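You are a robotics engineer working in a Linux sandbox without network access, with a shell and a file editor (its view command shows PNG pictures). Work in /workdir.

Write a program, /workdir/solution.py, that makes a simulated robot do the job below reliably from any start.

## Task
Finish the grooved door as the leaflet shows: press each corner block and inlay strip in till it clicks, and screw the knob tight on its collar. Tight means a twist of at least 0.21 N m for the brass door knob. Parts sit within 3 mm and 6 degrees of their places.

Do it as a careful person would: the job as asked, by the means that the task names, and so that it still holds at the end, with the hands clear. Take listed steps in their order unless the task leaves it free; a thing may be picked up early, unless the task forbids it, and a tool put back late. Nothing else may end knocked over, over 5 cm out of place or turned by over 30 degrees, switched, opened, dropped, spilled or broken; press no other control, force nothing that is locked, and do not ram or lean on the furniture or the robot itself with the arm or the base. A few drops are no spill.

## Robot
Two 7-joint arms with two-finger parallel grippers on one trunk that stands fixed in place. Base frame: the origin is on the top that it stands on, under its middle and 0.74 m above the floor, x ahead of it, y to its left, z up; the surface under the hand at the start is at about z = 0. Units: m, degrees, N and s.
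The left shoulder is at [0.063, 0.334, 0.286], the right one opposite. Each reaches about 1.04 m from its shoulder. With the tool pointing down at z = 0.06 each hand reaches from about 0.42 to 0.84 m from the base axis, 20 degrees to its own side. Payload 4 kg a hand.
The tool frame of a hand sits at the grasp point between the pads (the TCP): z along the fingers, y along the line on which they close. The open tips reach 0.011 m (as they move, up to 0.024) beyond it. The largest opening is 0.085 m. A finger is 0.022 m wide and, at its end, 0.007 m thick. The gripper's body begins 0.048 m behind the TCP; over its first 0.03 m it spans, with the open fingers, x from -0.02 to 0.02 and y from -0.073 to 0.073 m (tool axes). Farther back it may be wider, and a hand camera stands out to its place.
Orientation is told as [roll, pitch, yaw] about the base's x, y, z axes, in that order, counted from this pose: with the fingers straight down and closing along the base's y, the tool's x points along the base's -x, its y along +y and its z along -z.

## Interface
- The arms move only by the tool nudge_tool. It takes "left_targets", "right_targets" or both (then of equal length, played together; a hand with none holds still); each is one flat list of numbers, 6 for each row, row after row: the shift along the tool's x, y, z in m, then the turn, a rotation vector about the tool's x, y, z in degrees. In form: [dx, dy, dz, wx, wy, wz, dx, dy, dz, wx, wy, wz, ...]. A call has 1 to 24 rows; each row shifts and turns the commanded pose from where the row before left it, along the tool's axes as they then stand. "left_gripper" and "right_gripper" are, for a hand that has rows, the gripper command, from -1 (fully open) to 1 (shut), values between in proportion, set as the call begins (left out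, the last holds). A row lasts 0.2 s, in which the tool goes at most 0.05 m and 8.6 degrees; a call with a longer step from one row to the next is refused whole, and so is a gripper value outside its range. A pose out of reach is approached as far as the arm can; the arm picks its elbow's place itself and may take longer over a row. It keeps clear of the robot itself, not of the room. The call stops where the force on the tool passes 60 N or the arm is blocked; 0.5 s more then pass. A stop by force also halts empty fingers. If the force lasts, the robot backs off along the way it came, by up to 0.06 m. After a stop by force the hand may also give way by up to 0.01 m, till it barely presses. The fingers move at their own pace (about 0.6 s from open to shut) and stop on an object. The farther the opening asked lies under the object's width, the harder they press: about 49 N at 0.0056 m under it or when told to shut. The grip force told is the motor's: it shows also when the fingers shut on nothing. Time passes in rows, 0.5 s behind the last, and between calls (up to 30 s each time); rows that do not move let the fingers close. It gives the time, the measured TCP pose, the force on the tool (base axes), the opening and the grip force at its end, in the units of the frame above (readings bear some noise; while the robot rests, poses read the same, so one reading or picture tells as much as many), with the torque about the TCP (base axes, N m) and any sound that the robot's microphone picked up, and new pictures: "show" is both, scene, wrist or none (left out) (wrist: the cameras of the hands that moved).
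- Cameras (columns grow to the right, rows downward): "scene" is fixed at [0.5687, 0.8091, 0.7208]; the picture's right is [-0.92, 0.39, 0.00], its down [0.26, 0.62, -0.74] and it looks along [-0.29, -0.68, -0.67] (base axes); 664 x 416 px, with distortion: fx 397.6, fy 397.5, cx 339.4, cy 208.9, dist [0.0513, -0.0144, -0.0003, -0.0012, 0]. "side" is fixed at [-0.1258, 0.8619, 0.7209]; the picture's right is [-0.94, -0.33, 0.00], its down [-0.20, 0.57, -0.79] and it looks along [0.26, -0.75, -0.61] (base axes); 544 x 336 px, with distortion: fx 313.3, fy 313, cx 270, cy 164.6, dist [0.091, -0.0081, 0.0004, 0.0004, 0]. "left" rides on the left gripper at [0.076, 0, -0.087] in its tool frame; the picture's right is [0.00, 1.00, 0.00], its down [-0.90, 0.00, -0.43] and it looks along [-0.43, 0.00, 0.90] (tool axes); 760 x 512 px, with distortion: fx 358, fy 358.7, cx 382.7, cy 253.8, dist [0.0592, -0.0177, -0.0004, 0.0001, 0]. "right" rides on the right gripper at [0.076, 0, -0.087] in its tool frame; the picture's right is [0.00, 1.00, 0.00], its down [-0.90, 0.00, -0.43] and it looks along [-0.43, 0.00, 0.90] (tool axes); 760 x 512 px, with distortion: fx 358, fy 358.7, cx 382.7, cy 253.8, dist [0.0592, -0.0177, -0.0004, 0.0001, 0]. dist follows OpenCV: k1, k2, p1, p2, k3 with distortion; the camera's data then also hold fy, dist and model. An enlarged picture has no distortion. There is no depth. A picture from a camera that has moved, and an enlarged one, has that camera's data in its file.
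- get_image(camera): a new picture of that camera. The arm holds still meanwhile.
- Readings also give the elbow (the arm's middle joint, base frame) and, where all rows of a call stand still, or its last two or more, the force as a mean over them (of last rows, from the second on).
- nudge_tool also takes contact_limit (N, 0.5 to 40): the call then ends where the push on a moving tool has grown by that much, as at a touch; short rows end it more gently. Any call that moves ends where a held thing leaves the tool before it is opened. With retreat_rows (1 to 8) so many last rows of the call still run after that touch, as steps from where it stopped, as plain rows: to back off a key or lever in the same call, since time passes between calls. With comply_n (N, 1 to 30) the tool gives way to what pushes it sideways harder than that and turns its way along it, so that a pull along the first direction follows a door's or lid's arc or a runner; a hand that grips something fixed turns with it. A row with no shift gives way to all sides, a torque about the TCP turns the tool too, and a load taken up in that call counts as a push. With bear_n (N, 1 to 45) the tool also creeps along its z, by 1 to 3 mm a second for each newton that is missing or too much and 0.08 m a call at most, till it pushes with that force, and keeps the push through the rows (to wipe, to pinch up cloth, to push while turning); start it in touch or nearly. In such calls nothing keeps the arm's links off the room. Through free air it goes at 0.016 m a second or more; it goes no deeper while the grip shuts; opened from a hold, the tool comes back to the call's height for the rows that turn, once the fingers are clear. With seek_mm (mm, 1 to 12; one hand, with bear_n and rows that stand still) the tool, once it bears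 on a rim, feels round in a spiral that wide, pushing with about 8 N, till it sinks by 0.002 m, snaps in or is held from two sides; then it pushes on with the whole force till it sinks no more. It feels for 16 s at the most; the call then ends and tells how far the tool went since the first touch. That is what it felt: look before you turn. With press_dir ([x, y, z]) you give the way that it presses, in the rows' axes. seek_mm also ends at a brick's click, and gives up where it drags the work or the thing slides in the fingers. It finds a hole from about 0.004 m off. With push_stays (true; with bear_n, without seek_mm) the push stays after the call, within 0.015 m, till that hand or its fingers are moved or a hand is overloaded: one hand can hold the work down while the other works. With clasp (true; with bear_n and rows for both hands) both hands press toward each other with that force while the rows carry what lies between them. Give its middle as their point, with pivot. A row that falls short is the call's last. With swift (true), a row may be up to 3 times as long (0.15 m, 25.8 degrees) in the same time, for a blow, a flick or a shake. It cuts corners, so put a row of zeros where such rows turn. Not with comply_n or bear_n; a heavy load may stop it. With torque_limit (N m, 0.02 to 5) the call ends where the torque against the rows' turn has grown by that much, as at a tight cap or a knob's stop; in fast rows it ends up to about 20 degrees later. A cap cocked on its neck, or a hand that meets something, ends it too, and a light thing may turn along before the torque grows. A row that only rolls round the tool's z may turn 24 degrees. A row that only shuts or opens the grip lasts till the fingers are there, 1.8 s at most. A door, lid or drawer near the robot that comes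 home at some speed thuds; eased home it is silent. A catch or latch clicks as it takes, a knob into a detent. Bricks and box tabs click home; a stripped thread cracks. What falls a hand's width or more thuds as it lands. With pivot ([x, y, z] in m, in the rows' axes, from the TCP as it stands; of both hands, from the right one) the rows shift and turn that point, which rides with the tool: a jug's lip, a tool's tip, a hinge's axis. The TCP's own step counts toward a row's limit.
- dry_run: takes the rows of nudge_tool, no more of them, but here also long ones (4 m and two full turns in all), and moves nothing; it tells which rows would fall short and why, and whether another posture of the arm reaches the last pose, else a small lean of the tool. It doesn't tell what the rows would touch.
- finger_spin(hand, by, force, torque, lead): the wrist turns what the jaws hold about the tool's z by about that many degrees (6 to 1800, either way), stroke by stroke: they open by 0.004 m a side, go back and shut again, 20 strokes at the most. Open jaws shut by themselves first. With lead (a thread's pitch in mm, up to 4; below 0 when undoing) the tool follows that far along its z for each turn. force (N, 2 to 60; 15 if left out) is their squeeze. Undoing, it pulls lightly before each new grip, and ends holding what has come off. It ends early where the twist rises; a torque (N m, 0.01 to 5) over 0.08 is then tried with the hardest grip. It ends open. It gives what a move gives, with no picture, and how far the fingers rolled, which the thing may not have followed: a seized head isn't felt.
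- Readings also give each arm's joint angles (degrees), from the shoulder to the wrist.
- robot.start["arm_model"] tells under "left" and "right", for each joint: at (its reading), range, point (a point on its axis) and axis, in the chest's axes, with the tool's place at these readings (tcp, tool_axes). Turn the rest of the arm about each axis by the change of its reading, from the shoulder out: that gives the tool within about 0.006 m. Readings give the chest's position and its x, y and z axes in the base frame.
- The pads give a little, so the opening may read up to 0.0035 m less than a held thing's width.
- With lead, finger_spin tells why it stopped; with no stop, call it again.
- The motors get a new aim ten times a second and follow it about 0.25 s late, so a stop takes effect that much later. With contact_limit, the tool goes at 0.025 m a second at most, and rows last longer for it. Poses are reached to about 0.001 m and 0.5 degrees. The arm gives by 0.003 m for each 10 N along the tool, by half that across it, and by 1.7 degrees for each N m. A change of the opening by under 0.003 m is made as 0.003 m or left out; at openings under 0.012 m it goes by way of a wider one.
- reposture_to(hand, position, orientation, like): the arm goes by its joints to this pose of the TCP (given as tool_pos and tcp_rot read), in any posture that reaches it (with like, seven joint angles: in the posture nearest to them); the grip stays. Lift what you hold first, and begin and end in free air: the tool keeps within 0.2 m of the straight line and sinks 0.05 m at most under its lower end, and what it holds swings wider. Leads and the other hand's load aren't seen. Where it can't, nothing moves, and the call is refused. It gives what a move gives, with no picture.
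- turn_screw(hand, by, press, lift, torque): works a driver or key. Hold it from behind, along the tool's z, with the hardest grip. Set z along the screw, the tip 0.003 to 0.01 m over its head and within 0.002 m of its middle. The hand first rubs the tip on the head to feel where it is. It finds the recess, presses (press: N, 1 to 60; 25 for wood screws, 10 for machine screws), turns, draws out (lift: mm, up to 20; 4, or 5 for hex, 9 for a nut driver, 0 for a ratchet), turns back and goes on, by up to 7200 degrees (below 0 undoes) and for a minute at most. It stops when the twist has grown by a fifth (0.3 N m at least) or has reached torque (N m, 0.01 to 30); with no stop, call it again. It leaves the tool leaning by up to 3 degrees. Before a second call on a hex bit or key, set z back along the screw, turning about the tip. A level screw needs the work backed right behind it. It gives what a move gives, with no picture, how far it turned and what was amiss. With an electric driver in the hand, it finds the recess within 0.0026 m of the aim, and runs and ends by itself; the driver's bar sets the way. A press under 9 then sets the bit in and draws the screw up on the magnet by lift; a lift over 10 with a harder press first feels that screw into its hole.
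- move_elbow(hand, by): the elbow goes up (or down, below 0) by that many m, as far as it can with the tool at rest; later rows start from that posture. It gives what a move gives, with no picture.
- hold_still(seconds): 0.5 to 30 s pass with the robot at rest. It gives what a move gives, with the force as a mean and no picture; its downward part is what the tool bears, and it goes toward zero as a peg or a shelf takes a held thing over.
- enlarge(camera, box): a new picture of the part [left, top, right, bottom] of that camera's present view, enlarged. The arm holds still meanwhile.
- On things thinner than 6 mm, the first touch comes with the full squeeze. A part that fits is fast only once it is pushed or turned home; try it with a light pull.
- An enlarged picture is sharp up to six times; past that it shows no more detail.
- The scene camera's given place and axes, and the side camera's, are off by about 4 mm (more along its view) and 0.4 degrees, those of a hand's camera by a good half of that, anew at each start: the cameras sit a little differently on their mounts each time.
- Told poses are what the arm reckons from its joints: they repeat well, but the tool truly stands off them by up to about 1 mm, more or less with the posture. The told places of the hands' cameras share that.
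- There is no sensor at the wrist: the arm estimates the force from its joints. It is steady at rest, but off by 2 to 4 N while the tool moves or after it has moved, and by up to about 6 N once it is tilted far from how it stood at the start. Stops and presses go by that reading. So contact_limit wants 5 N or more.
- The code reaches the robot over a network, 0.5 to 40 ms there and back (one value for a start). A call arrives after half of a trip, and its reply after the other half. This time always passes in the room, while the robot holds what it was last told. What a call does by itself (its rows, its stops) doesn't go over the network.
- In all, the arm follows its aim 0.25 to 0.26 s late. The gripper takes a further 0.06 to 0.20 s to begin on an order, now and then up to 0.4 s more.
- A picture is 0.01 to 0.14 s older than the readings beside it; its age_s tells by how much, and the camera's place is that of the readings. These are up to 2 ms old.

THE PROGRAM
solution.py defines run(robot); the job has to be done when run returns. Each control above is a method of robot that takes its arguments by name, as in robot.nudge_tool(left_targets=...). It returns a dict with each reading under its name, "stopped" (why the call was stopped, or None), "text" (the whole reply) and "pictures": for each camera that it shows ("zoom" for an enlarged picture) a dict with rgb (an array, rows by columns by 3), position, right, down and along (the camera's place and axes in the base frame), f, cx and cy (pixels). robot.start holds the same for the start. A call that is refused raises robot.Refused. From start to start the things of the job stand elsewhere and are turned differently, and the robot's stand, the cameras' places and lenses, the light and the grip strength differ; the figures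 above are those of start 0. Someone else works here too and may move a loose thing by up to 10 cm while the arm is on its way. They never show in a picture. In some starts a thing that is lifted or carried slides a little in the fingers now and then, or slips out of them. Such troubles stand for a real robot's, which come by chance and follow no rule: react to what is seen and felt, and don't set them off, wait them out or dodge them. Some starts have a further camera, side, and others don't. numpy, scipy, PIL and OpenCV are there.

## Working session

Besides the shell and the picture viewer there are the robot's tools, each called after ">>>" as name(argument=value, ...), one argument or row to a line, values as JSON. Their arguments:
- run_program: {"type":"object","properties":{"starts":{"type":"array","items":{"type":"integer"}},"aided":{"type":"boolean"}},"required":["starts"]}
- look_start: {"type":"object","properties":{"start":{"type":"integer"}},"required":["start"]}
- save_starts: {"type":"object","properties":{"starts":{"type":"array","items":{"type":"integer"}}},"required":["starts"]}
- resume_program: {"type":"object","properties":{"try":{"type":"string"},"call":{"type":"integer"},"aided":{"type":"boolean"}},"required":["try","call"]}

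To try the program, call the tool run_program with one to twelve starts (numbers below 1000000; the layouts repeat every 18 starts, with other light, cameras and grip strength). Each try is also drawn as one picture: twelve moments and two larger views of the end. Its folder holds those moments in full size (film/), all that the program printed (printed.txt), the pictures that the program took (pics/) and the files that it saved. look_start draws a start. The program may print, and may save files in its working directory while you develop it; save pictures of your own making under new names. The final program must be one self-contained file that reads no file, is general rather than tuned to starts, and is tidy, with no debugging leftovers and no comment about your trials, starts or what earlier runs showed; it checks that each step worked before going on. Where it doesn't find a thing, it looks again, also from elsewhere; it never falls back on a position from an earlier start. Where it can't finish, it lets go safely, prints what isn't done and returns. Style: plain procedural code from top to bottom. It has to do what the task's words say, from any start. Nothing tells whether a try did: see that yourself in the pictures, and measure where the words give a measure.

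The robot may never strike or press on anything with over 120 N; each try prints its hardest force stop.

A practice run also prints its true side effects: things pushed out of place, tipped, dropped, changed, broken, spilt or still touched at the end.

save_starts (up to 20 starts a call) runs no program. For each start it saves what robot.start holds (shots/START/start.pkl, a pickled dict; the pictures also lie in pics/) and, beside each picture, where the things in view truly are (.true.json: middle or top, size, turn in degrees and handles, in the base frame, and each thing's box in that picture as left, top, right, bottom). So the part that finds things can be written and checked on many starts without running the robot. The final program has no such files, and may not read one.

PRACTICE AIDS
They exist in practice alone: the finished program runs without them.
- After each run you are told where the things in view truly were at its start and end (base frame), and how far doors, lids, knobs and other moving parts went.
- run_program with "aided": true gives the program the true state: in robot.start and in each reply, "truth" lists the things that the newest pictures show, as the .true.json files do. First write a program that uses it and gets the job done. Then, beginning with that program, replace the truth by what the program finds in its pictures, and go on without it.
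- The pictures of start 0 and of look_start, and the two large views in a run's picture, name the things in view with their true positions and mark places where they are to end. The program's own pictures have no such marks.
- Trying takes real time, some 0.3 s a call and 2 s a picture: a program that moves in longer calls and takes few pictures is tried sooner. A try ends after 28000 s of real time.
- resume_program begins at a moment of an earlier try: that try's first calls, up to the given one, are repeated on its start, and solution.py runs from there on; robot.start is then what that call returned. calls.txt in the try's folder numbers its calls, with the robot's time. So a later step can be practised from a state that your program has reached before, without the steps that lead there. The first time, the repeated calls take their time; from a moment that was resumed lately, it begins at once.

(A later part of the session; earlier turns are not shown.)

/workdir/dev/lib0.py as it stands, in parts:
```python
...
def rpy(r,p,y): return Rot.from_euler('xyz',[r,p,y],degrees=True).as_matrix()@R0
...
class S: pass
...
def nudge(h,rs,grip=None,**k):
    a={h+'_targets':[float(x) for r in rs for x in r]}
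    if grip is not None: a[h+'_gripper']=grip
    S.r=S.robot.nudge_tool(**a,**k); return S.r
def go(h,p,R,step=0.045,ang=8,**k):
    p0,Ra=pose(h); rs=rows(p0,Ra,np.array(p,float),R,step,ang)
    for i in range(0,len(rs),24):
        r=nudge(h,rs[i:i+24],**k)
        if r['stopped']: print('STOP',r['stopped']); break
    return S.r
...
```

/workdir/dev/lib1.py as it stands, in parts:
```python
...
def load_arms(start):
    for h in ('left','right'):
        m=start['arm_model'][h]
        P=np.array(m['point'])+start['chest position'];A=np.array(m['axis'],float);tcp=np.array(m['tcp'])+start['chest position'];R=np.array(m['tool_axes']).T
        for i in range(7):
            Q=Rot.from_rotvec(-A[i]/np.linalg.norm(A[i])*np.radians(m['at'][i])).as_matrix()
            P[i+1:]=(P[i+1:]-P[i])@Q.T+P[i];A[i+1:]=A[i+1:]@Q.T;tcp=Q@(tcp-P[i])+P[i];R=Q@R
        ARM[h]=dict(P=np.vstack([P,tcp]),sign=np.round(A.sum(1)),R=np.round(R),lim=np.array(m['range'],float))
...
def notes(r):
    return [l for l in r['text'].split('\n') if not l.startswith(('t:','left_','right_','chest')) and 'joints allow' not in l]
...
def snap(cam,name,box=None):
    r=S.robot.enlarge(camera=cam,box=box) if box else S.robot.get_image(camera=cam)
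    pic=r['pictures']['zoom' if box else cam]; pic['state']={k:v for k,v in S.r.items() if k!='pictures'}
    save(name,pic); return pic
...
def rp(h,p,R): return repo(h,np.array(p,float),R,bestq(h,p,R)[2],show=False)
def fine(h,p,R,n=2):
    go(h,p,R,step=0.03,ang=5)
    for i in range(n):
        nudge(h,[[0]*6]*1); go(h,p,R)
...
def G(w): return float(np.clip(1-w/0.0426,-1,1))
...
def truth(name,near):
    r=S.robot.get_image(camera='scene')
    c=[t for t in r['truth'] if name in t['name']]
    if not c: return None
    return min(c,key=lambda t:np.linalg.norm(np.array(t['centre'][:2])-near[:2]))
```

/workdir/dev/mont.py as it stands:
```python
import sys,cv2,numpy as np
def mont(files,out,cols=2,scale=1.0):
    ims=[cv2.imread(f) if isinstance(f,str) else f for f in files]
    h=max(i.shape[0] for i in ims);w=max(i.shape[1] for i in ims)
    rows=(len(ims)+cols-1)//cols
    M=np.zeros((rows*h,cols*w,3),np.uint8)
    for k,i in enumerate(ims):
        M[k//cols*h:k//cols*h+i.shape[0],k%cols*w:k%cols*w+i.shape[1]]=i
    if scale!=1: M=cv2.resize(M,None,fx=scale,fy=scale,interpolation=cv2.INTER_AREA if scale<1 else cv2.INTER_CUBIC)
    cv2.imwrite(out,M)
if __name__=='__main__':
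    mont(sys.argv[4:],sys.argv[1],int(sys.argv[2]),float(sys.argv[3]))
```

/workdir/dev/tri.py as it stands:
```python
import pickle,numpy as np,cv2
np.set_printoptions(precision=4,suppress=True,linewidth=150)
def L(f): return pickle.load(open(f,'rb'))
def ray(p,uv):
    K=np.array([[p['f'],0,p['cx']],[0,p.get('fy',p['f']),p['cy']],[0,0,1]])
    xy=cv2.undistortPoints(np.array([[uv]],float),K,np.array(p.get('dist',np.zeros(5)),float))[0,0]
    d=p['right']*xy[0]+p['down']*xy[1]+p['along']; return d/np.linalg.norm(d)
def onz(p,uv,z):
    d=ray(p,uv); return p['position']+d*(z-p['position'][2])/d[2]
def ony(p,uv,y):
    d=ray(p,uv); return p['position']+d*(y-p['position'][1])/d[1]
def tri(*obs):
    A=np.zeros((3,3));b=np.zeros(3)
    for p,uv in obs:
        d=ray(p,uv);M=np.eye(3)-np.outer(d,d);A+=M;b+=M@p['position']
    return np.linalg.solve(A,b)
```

```bash
cd /workdir; cat $(ls -d runs/* | tail -1)/printed.txt | cut -c1-330
```

```text
hover t 22.9 [0.5038, -0.2711, 0.1199] [0.1, 0.0, 33.8] F [-0.6, -0.3, -1.4] T [-0.03, -0.1, 0.19] w 0.0397 0.1 None []
down t 27.4 [0.5048, -0.2713, 0.0321] [0.1, -0.3, 34.4] F [-0.7, -0.1, 0.0] T [0.07, 0.06, 0.17] w 0.0397 0.2 None []
shut t 28.5 [0.5048, -0.2713, 0.032] [0.1, -0.3, 34.4] F [-0.8, 0.0, -0.2] T [0.05, 0.05, 0.17] w 0.0 36.3 None []
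up t 29.4 [0.5037, -0.2712, 0.1206] [0.4, 0.0, 33.9] F [0.3, -0.3, -1.3] T [0.06, 0.2, -0.06] w 0.0 36.6 None []
over t 32.4 [0.399, 0.0302, 0.0689] [0.0, -0.1, 89.9] F [1.1, 1.5, -1.5] T [-0.17, 0.1, 0.16] w 0.0 35.7 None []
over2 t 36.0 [0.3979, 0.0302, 0.0533] [-0.1, -0.2, 89.9] F [-0.7, 1.4, -1.1] T [-0.02, -0.12, -0.17] w 0.0 36.4 None []
small t 36.7 [0.398, 0.0302, 0.0532] [-0.1, -0.2, 89.9] F [-0.6, 1.6, -1.1] T [-0.02, -0.1, -0.17] w 0.0 36.2 None []
small t 37.5 [0.3979, 0.0291, 0.0531] [-0.1, -0.2, 89.9] F [-1.0, 0.1, -0.4] T [0.03, -0.19, -0.06] w 0.0 36.1 None []
small t 38.2 [0.3977, 0.0304, 0.0533] [-0.1, -0.2, 89.9] F [0.0, 0.7, -0.3] T [-0.06, -0.05, 0.09] w 0.0 35.9 None []
small t 39.1 [0.3977, 0.0301, 0.052] [0.3, 0.2, 89.5] F [-0.4, 0.7, -2.0] T [-0.2, 0.14, 0.11] w 0.0 36.2 None []
small t 39.8 [0.3979, 0.0303, 0.0525] [0.3, 0.1, 89.5] F [-0.3, 1.0, -2.0] T [-0.24, 0.14, 0.07] w 0.0 36.1 None []
push t 40.5 [0.3978, 0.0303, 0.0513] [0.3, 0.2, 89.5] F [-0.7, 0.4, -0.8] T [-0.14, 0.08, 0.15] w 0.0 36.1 None []
push t 41.2 [0.3978, 0.03, 0.049] [0.3, 0.2, 89.5] F [-0.1, -0.3, 0.3] T [0.11, 0.05, 0.06] w 0.0 36.1 None []
push t 41.9 [0.3979, 0.0303, 0.0467] [0.3, 0.1, 89.5] F [0.5, 0.5, 0.8] T [0.0, 0.15, 0.1] w 0.0 36.3 None []
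push t 42.6 [0.3979, 0.0303, 0.0449] [0.3, 0.1, 89.5] F [0.9, 0.9, 0.5] T [-0.08, 0.0, 0.14] w 0.0 36.4 None []
push t 43.4 [0.3979, 0.03, 0.0426] [0.3, 0.1, 89.5] F [0.7, 0.9, -0.7] T [-0.12, 0.25, 0.26] w 0.0 36.2 None []
push t 44.1 [0.398, 0.0302, 0.0421] [0.2, 0.1, 89.5] F [0.3, -0.1, 2.3] T [-0.18, 0.41, 0.19] w 0.0 36.1 None []
push t 44.8 [0.398, 0.0302, 0.0421] [0.2, 0.0, 89.5] F [-0.1, -0.4, 5.0] T [-0.22, 0.42, 0.21] w 0.0 36.1 None []
push t 45.5 [0.398, 0.0302, 0.0421] [0.2, 0.0, 89.5] F [-1.0, -1.6, 9.1] T [-0.19, 0.45, 0.19] w 0.0 35.8 None []
push t 46.2 [0.398, 0.0302, 0.0421] [0.2, 0.0, 89.5] F [-2.0, -3.1, 13.1] T [-0.13, 0.46, 0.16] w 0.0 36.4 None []
push t 46.9 [0.398, 0.0302, 0.0421] [0.1, 0.0, 89.5] F [-2.5, -2.9, 16.4] T [-0.49, 0.45, 0.21] w 0.0 35.8 None []
push t 47.6 [0.3981, 0.0302, 0.0421] [0.1, 0.0, 89.5] F [-4.1, -5.1, 21.6] T [-0.13, 0.44, 0.14] w 0.0 35.5 None []
push t 48.4 [0.3981, 0.0302, 0.0421] [0.1, 0.0, 89.5] F [-5.1, -6.1, 25.4] T [-0.12, 0.46, 0.14] w 0.0 36.3 None []
bear t 49.5 [0.3981, 0.0302, 0.0421] [0.0, 0.0, 89.5] F [-8.2, -7.6, 40.4] T [-0.95, 0.6, 0.09] w 0.0 34.8 None []
open t 51.1 [0.3981, 0.0302, 0.042] [0.1, 0.1, 89.5] F [1.0, 0.0, 0.0] T [0.05, 0.29, 0.33] w 0.0347 0.0 None []
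up t 52.1 [0.3984, 0.0294, 0.1093] [0.0, 0.0, 90.0] F [0.3, 0.0, -0.2] T [0.0, 0.17, 0.17] w 0.0347 0.1 None []
{'name': 'corner block', 'centre': [0.313, -0.275, 0.008], 'size': [0.024, 0.024, 0.016], 'yaw': 55.0, 'tilt': 0, 'foot_top_z': [0.0, 0.016]}
hover t 55.6 [0.3135, -0.2751, 0.1201] [0.0, -0.3, 54.9] F [0.7, 0.9, 0.5] T [-0.06, 0.28, 0.25] w 0.04 0.1 None []
down t 60.1 [0.3133, -0.275, 0.0314] [0.0, 0.0, 54.7] F [1.7, 1.0, -1.8] T [-0.05, 0.48, 0.11] w 0.04 0.0 None []
shut t 61.2 [0.3133, -0.275, 0.0314] [0.0, 0.0, 54.7] F [1.8, 0.5, -1.7] T [-0.03, 0.47, 0.1] w 0.024 45.2 None []
up t 62.1 [0.313, -0.2759, 0.1207] [-0.2, -0.2, 55.2] F [0.8, 1.8, -1.0] T [-0.39, 0.34, 0.1] w 0.024 44.9 None []
over t 66.2 [0.2619, 0.0303, 0.0706] [0.1, 0.1, 89.8] F [-0.2, 2.0, -1.9] T [-0.24, -0.1, 0.17] w 0.024 45.4 None []
over2 t 69.8 [0.2628, 0.0293, 0.0527] [0.4, -0.3, 90.1] F [0.5, 0.3, -1.5] T [-0.04, 0.34, 0.24] w 0.024 44.6 None []
push t 70.5 [0.2635, 0.0296, 0.0504] [0.3, -0.3, 90.2] F [-0.3, -0.3, -0.4] T [0.0, 0.24, 0.19] w 0.024 44.8 None []
push t 71.2 [0.2638, 0.0296, 0.0491] [0.3, -0.3, 90.1] F [-0.1, -0.6, 3.2] T [-0.01, 0.27, 0.14] w 0.024 44.8 None []
push t 71.9 [0.2638, 0.0296, 0.0491] [0.3, -0.3, 90.1] F [-0.6, -1.0, 6.2] T [-0.07, 0.26, 0.13] w 0.024 44.5 None []
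push t 72.6 [0.2638, 0.0296, 0.0491] [0.3, -0.2, 90.1] F [-1.3, -1.9, 10.9] T [-0.15, 0.24, 0.13] w 0.024 44.8 None []
push t 73.3 [0.2638, 0.0297, 0.0491] [0.3, -0.2, 90.1] F [-2.0, -3.0, 15.2] T [-0.18, 0.24, 0.12] w 0.024 44.4 None []
push t 74.0 [0.2638, 0.0298, 0.0491] [0.2, 0.0, 90.0] F [-3.1, -4.5, 22.1] T [-0.25, 0.27, 0.11] w 0.024 45.0 None []
push t 74.8 [0.2638, 0.0298, 0.0491] [0.2, 0.0, 90.0] F [-3.8, -4.9, 24.2] T [-0.28, 0.21, 0.1] w 0.024 44.8 None []
push t 75.5 [0.2638, 0.0299, 0.049] [0.2, 0.0, 90.0] F [-4.1, -5.8, 28.6] T [-0.31, 0.27, 0.11] w 0.024 44.9 None []
push t 76.2 [0.2637, 0.0298, 0.0489] [0.2, -0.1, 90.0] F [-4.7, -7.0, 32.9] T [-0.29, 0.28, 0.13] w 0.024 44.9 None []
push t 76.9 [0.2633, 0.03, 0.0485] [0.1, -0.3, 90.0] F [-5.2, -8.3, 36.9] T [-0.21, 0.29, 0.11] w 0.024 44.5 None []
push t 77.6 [0.2632, 0.0303, 0.0472] [0.1, -0.4, 90.0] F [-4.5, -8.0, 37.8] T [-0.15, 0.3, 0.04] w 0.024 44.7 None []
push t 78.3 [0.2635, 0.0306, 0.0468] [0.0, -0.5, 90.1] F [-6.0, -7.5, 40.1] T [-0.16, 0.1, 0.14] w 0.024 44.4 None []
bear t 79.4 [0.2636, 0.0306, 0.0467] [0.1, -0.5, 90.1] F [-5.6, -7.1, 38.1] T [-0.13, 0.1, 0.16] w 0.024 45.0 None []
open t 81.3 [0.2636, 0.0303, 0.0465] [0.0, -0.6, 90.1] F [0.3, 0.8, -0.7] T [-0.01, 0.18, 0.23] w 0.0347 0.1 None []
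up t 82.2 [0.2616, 0.0298, 0.1126] [0.0, 0.3, 90.1] F [-0.6, 0.1, -0.2] T [0.01, 0.08, 0.16] w 0.0347 0.2 None []
{'name': 'corner block', 'centre': [0.262, 0.03, 0.021], 'size': [0.024, 0.024, 0.016], 'yaw': 89.0, 'tilt': 0, 'foot_top_z': [0.013, 0.029]}
hover t 87.2 [0.5951, -0.1948, 0.1205] [0.2, 0.1, 81.9] F [-2.7, 1.2, -1.2] T [-0.25, 0.2, 0.07] w 0.0408 0.1 None []
STOP stopped in row 1 (right hand): the force on the tool passed its limit at 73 N (the readings are from after the stop); the commanded pose is now the measured one
down t 92.7 [0.5883, -0.1948, 0.0406] [2.1, 0.0, 82.3] F [-21.5, -9.2, 44.1] T [0.97, 1.55, 0.2] w 0.0416 17.9 None ['stops so far: 1, the hardest at 73 N']
shut t 93.9 [0.5783, -0.1947, 0.0383] [3.3, 0.4, 81.9] F [-23.6, -7.6, 42.1] T [0.79, 1.09, 0.25] w 0.0253 44.8 None ['stops so far: 1, the hardest at 73 N']
STOP stopped in row 2 (right hand): the held thing left the tool; the commanded pose is now the measured one
up t 95.1 [0.612, -0.1863, 0.0986] [-4.7, 0.2, 81.7] F [1.0, 0.6, -1.0] T [-0.09, 0.18, 0.1] w 0.0 35.5 stopped in row 2 (right hand): the held thing left the tool; the commanded pose is now the measured one ['stops so far: 1, the hardest at 73 N', 'stopped in row 2 (right hand): the held thing left the tool; the commanded pose 
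over t 99.0 [0.3983, 0.2698, 0.0699] [0.3, 0.3, 90.3] F [-0.4, 0.9, -0.7] T [0.15, 0.12, 0.14] w 0.0 35.9 None ['stops so far: 1, the hardest at 73 N']
over2 t 102.7 [0.4005, 0.2702, 0.0525] [0.3, -0.1, 90.3] F [0.0, -0.1, -0.3] T [0.11, 0.15, 0.1] w 0.0 35.6 None ['stops so far: 1, the hardest at 73 N']
push t 103.4 [0.401, 0.2693, 0.0498] [0.4, 0.0, 90.3] F [0.7, -1.1, -1.3] T [0.25, 0.25, -0.01] w 0.0 36.1 None ['stops so far: 1, the hardest at 73 N']
back t 104.1 [0.4005, 0.2701, 0.0576] [-0.1, 0.0, 89.8] F [0.5, 1.0, -0.9] T [0.11, -0.05, 0.0] w 0.0 35.7 None ['stops so far: 1, the hardest at 73 N']
seek t 122.2 [0.4035, 0.2671, 0.0423] [-0.3, -0.6, 89.9] F [-0.5, 2.7, 6.8] T [0.03, 0.02, -0.07] w 0.0 35.4 None ['the right tool went since the first touch: [0.0022, -0.0031, 0.0001]', 'stops so far: 1, the hardest at 73 N']
bear t 123.3 [0.4035, 0.2672, 0.0423] [-0.2, -0.3, 89.9] F [-6.3, -7.0, 30.9] T [-0.45, 0.21, -0.09] w 0.0 36.3 None ['stops so far: 1, the hardest at 73 N']
open t 125.0 [0.4034, 0.2668, 0.042] [-0.1, -0.2, 89.9] F [0.5, 1.1, -0.1] T [-0.11, 0.21, 0.09] w 0.0347 0.1 None ['stops so far: 1, the hardest at 73 N']
up t 126.0 [0.3973, 0.2661, 0.1038] [-0.2, 0.3, 89.8] F [-0.5, -0.7, -2.0] T [0.08, 0.09, 0.26] w 0.0347 0.0 None ['stops so far: 1, the hardest at 73 N']
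{'name': 'corner block', 'centre': [0.262, 0.03, 0.021], 'size': [0.024, 0.024, 0.016], 'yaw': 89.0, 'tilt': 0, 'foot_top_z': [0.013, 0.029]}
```

```bash
cd /workdir
cat dev/lib0.py dev/lib1.py > solution.py; cat >> solution.py <<'E'
def st(h,tag=''):
    r=S.r; print(tag,r['t'],r[h+'_tool_pos'],r[h+'_tcp_rot'],'F',r[h+'_force'],'Tz',r[h+'_ft_torque'][2],'w',r[h+'_grip_width'],r[h+'_gripper_force'],notes(r))
def pick(h,name,x,y,z,w,yaw=None):
    rp(h,[x,y,0.12],rpy(0,0,yaw or 0)); t=truth(name,np.array([x,y])); x,y=t['centre'][:2]
    R=rpy(0,0,yaw or 0); nudge(h,[Z],G(w)); go(h,[x,y,z+0.01],R); fine(h,[x,y,z],R); nudge(h,[Z],1); st(h,'shut '+name); go(h,[x,y,0.12],R)
def run(robot):
    np.set_printoptions(precision=4,suppress=True,linewidth=200)
    S.robot=robot; S.r=robot.start; load_arms(robot.start)
    h='right'
    rp('left',[0.3,0.55,0.3],rpy(0,0,0))
    pick(h,'block',0.313,-0.275,0.0315,0.04,55)
    snap(h,'held_block'); snap(h,'held_block_z',[263,220,503,382])
    R=rpy(0,0,90); sx,sy=0.262,0.03
    rp(h,[sx,sy,0.12],R); go(h,[sx,sy,0.07],R); fine(h,[sx,sy,0.0525],R); st(h,'over'); snap(h,'over_block')
    nudge(h,[[0,0,0.004,0,0,0]]*4,contact_limit=8); st(h,'touch')
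    for i in range(8):
        nudge(h,[[0,0,0.002,0,0,0]]); st(h,'push')
        if S.r['stopped'] or notes(S.r): break
    nudge(h,[Z],G(0.035)); go(h,[sx,sy,0.13],R); print(truth('block',np.array([sx,sy])))
    pick(h,'collar',0.515,-0.217,0.0255,0.05,-45)
    snap(h,'held_collar'); snap(h,'held_collar_z',[263,220,503,382])
    R=rpy(0,0,90); sx,sy=0.33,-0.01
    rp(h,[sx,sy,0.12],R); go(h,[sx,sy,0.08],R); fine(h,[sx,sy,0.0255+0.04],R); st(h,'over'); snap(h,'over_collar'); snap(h,'over_collar_z',[263,220,503,382])
    nudge(h,[[0,0,0.005,0,0,0]]*6,contact_limit=8); st(h,'touch')
    nudge(h,[Z],G(0.045)); go(h,[sx,sy,0.13],R); print(truth('collar',np.array([sx,sy])))
    pick(h,'knob',0.284,-0.375,0.040,0.046,45)
    snap(h,'held_knob'); snap(h,'held_knob_z',[263,220,503,382])
    rp(h,[sx,sy,0.12],R); go(h,[sx,sy,0.09],R); fine(h,[sx,sy,0.04+0.039],R); st(h,'over'); snap(h,'over_knob'); snap(h,'over_knob_z',[263,220,503,382])
    nudge(h,[[0,0,0.005,0,0,0]]*4,contact_limit=6); st(h,'touch')
    for i in range(4):
        S.r=robot.finger_spin(hand=h,by=1080,force=20,torque=0.3,lead=1.0); st(h,'spin'); print(truth('knob',np.array([sx,sy])))
    go(h,[sx,sy,0.13],R); snap(h,'knob_on',[263,160,503,322])
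E
```

```text
(no output)
```

>>> run_program(
  starts=[2],
  aided=true,
)

```text
start 2: the program ran to its end; ended at 310 s after 89 calls; force stops 0; side effects: none; picture: runs/005_start2/film.png
truly, at the start (base frame, m): knob collar middle [0.515, -0.217, 0.004], turned -17.0 degrees; corner block middle [0.504, -0.271, 0.008], turned 34.0 degrees; corner block middle [0.596, -0.192, 0.008], turned -8.0 degrees; corner block middle [0.212, -0.315, 0.008], turned -56.0 degrees; corner block middle [0.313, -0.275, 0.008], turned 55.0 degrees; long inlay strip middle [0.292, 0.392, 0.014], turned 6.0 degrees; long inlay strip middle [0.287, 0.437, 0.014], turned 6.0 degrees; short inlay strip middle [0.085, -0.184, 0.006], turned 90.0 degrees; short inlay strip middle [0.394, -0.314, 0.006], turned 29.0 degrees; brass inlay strip middle [0.311, 0.59, 0.006], turned -26.0 degrees; brass door knob middle [0.284, -0.375, 0.015], turned -144.0 degrees; leaflet middle [0.615, 0.052, 0.133], turned -92.0 degrees; grooved laminate door middle [0.33, 0.15, 0.018], turned -90.0 degrees; short strip board middle [0.348, -0.142, 0.006], turned -90.0 degrees; long strip board middle [0.287, 0.437, 0.006], turned -84.0 degrees
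truly, at the end (base frame, m): knob collar middle [0.329, -0.01, 0.022], turned 117.0 degrees; corner block middle [0.504, -0.271, 0.008], turned 34.0 degrees; corner block middle [0.212, -0.315, 0.008], turned -56.0 degrees; corner block middle [0.261, 0.031, 0.02], turned 89.0 degrees; long inlay strip middle [0.292, 0.392, 0.014], turned 6.0 degrees; long inlay strip middle [0.287, 0.437, 0.014], turned 6.0 degrees; short inlay strip middle [0.085, -0.184, 0.006], turned 90.0 degrees; short inlay strip middle [0.394, -0.314, 0.006], turned 29.0 degrees; brass inlay strip middle [0.311, 0.59, 0.006], turned -26.0 degrees; brass door knob middle [0.329, -0.01, 0.041], turned -112.0 degrees; short strip board middle [0.348, -0.142, 0.006], turned -90.0 degrees; grooved laminate door middle [0.33, 0.15, 0.018], turned -90.0 degrees; leaflet middle [0.615, 0.052, 0.133], turned -92.0 degrees; long strip board middle [0.287, 0.437, 0.006], turned -84.0 degrees
0.4, -3.0, 17.7] Tz 0.24 w 0.024 45.0 ['heard: snap']
{'name': 'corner block', 'centre': [0.262, 0.03, 0.02], 'size': [0.024, 0.024, 0.016], 'yaw': 90.0, 'tilt': 0, 'foot_top_z': [0.012, 0.028]}
shut collar 64.9 [0.5151, -0.2166, 0.0259] [-0.2, 0.0, -44.8] F [0.8, 1.0, 1.7] Tz 0.11 w 0.0339 44.6 []
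over 84.3 [0.3301, -0.01, 0.0663] [0.2, -0.2, 89.9] F [1.4, 0.0, -1.4] Tz 0.1 w 0.0339 44.4 []
touch 86.3 [0.3301, -0.0097, 0.0436] [0.1, -0.1, 89.9] F [1.7, -0.4, 0.1] Tz 0.09 w 0.0339 44.3 ["stopped in row 6 (right hand): the force on the tool changed by as much as was asked; the commanded pose now lies on the row's line, as far along as the tool got"]
{'name': 'knob collar', 'centre': [0.33, -0.01, 0.022], 'size': [0.034, 0.034, 0.008], 'yaw': 118.0, 'tilt': 0, 'foot_top_z': [0.018, 0.026]}
shut knob 100.3 [0.285, -0.3757, 0.0404] [0.0, 0.2, 44.6] F [1.3, 0.8, -1.3] Tz 0.07 w 0.0296 44.8 []
over 111.1 [0.33, -0.0102, 0.0788] [0.0, -0.3, 90.0] F [-0.1, -0.3, -2.9] Tz 0.24 w 0.0296 44.9 []
touch 112.4 [0.3303, -0.0095, 0.0724] [0.0, -0.3, 90.1] F [0.3, -0.5, -0.6] Tz 0.21 w 0.0296 44.4 ["stopped in row 3 (right hand): the force on the tool changed by as much as was asked; the commanded pose now lies on the row's line, as far along as the tool got"]
spin 173.3 [0.3286, -0.0095, 0.0711] [0.5, -0.3, 9.4] F [1.5, -1.5, -1.4] Tz 0.22 w 0.044 0.1 ['fingers rolled: 800.0', 'strokes: 5']
{'name': 'knob collar', 'centre': [0.33, -0.01, 0.022], 'size': [0.034, 0.034, 0.008], 'yaw': 118.0, 'tilt': 0, 'foot_top_z': [0.018, 0.026]}
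spin 232.3 [0.3286, -0.0095, 0.0699] [0.1, -0.3, 18.5] F [-0.4, 1.0, 1.3] Tz 0.25 w 0.044 0.0 ['fingers rolled: 710.0', 'strokes: 5']
{'name': 'knob collar', 'centre': [0.329, -0.01, 0.022], 'size': [0.034, 0.034, 0.008], 'yaw': 118.0, 'tilt': 0, 'foot_top_z': [0.018, 0.026]}
spin 296.9 [0.3286, -0.0099, 0.0681] [0.5, 0.4, 134.8] F [-0.7, -0.2, -0.8] Tz -0.02 w 0.0435 0.1 ['fingers rolled: 656.0', 'strokes: 6', 'stopped: the twist at the wrist rose to the torque asked for']
{'name': 'knob collar', 'centre': [0.329, -0.01, 0.022], 'size': [0.034, 0.034, 0.008], 'yaw': 117.0, 'tilt': 0, 'foot_top_z': [0.018, 0.026]}
spin 308.6 [0.3286, -0.01, 0.0676] [0.4, 0.4, 133.8] F [-1.2, 1.0, 0.0] Tz 0.27 w 0.0448 0.1 ['fingers rolled: 1.0', 'strokes: 2', 'stopped: the twist at the wrist rose to the torque asked for']
{'name': 'knob collar', 'centre': [0.329, -0.01, 0.022], 'size': [0.034, 0.034, 0.008], 'yaw': 117.0, 'tilt': 0, 'foot_top_z': [0.018, 0.026]}
```

```bash
cd /workdir/runs/005_start2; head -7 printed.txt | cut -c1-250; python3 ../../dev/mont.py ../../dev/m.png 3 0.66 over_block.png held_block_z.png over_collar_z.png over_knob.png over_knob_z.png knob_on.png
```

```text
shut block 28.3 [0.3134, -0.2754, 0.0316] [0.1, 0.0, 55.0] F [0.5, 1.5, -1.4] Tz 0.07 w 0.024 45.0 []
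over 36.9 [0.2621, 0.0298, 0.0529] [0.0, -0.3, 89.8] F [0.7, 1.6, -1.2] Tz 0.15 w 0.024 45.1 []
touch 38.3 [0.2616, 0.0301, 0.045] [0.1, -0.3, 89.8] F [-0.1, 0.6, 0.8] Tz 0.26 w 0.024 44.9 ["stopped in row 4 (right hand): the force on the tool changed by as much as was asked; the commanded pose now lies on the row's line, as far along as the to
push 39.0 [0.2619, 0.0304, 0.0449] [0.0, -0.3, 89.8] F [-0.1, 0.1, 5.5] Tz 0.25 w 0.024 44.8 []
push 39.7 [0.262, 0.0306, 0.0448] [0.0, -0.3, 89.9] F [-0.8, -1.2, 10.0] Tz 0.26 w 0.024 44.6 []
push 40.4 [0.262, 0.0306, 0.0446] [0.0, -0.3, 89.9] F [-1.5, -2.6, 14.6] Tz 0.27 w 0.024 44.8 []
push 41.3 [0.2617, 0.0305, 0.0437] [-0.1, -0.1, 89.9] F [-0.4, -3.0, 17.7] Tz 0.24 w 0.024 45.0 ['heard: snap']
```

View /workdir/dev/m.png

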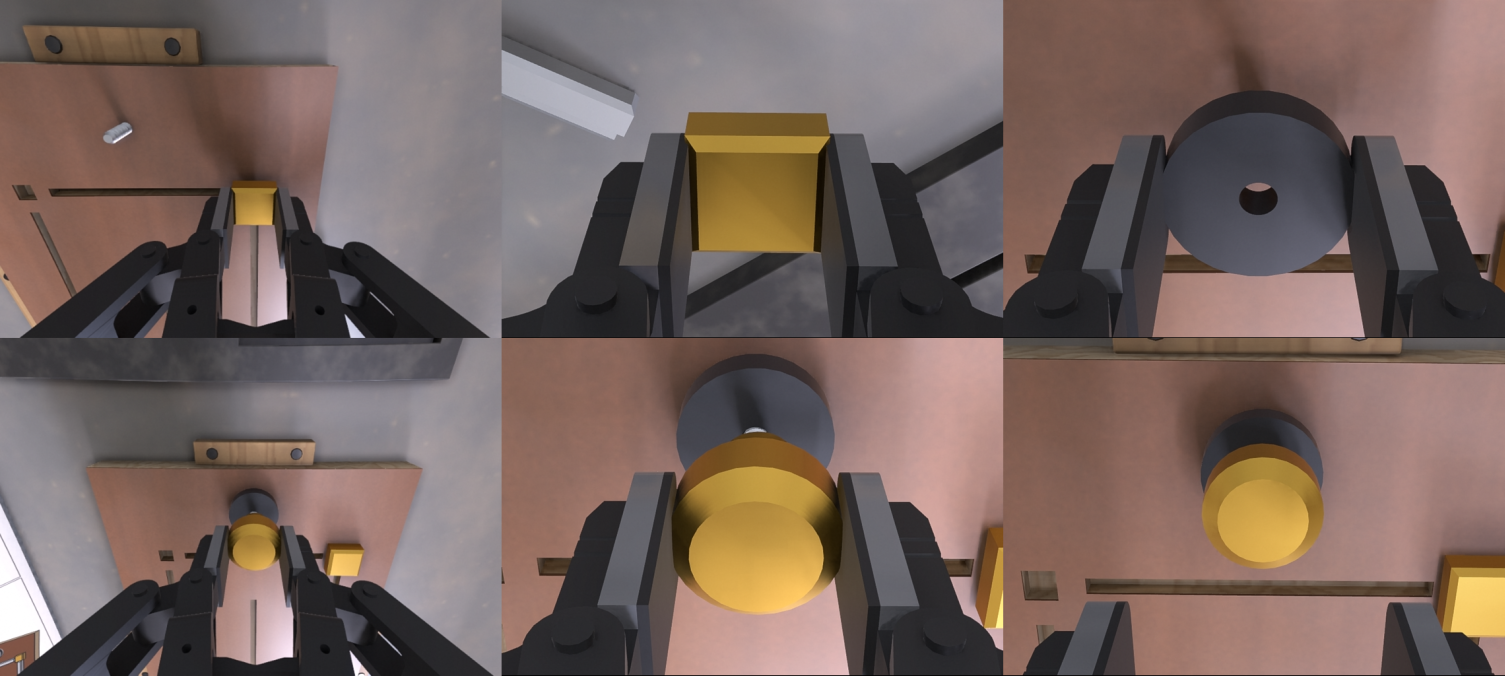

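```bash
cd /workdir
ls -l --time-style=full-iso runs/005_start2 | awk '{print $7,$9}' | sort | sed -n '2p;$p'; stat -c '%y' solution.py runs/004_start2/film.png runs/005_start2/film.png
cd runs/002_start0; cat > /tmp/a.py <<'E'
import sys; sys.path.insert(0,'/workdir/dev')
from tri import *
k=1/0.9
p=L('short_end.pkl')
def P(u,v): return ((u-684)*k,v*k)
a=onz(p,P(926,348),0.012);b=onz(p,P(1052,348),0.012);c=onz(p,P(894,302),0.010);d=onz(p,P(1123,286),0.0085);e=onz(p,P(1147,264),0.0075);f=onz(p,P(1054,286),0.0085)
u=(b-a)/np.linalg.norm(b-a);v=np.cross([0,0,1],u)
for n,x in zip('abcdef',(a,b,c,d,e,f)): print(n,(x-b)@u*1000,(x-b)@v*1000)
p=L('knob.pkl'); s=0.2/p['f']*k*1000
def ax(uv):
    d=ray(p,uv);c=np.array([0.305,-0.463,0]);t=((c-p['position'])[:2]@d[:2])/(d[:2]@d[:2]);return p['position']+t*d,t
for n,(u0,u1,v) in dict(top=(186,468,866),rim=(137,517,818),low=(143,511,715),stem=(233,421,560)).items():
    x,t=ax(((u0+u1)/2*k,(v-460)*k)); print(n,x[2],(u1-u0)*k*t/p['f'])
p=L('collar.pkl');print('collar',np.linalg.norm(onz(p,P(807,1618-1380),0.008)-onz(p,P(1231,1618-1380),0.008)),np.linalg.norm(onz(p,P(977,1618-1380),0.008)-onz(p,P(1061,1618-1380),0.008)))
p=L('block2.pkl')
Q=lambda u,v,z:onz(p,(u*k,(v-920)*k),z)
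print(Q(171,1063,.006),Q(166,1133,.014),Q(196,1167,.016),Q(473,1030,.006),Q(477,1101,.014),Q(456,1142,.016))
E
python3 /tmp/a.py
```

```text
00:00:00.000000000 calls.txt
15:20:39.890156557 film
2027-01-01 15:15:31.762151492 +0000
1970-01-01 00:00:00.000000000 +0000
1970-01-01 00:00:00.000000000 +0000
a -8.210584776812876 2.6087963640243975e-16
b 0.0 0.0
c -10.273701744779878 2.3024694452558903
d 4.645842559826156 2.089219364747053
e 6.208098127097242 3.138751020220599
f 0.13601857760910943 2.0895079451737724
top 0.03331582449573381 0.021921720335568006
rim 0.028969621746810212 0.029883690402916014
low 0.019254917157613738 0.029722510187031308
stem 0.003548762652307358 0.015883402585003353
collar 0.03403213934009723 0.006742215756479882
[ 0.412  -0.1533  0.006 ] [ 0.412  -0.1533  0.014 ] [ 0.4138 -0.151   0.016 ] [ 0.4085 -0.129   0.006 ] [ 0.4087 -0.129   0.014 ] [ 0.4112 -0.1306  0.016 ]
```

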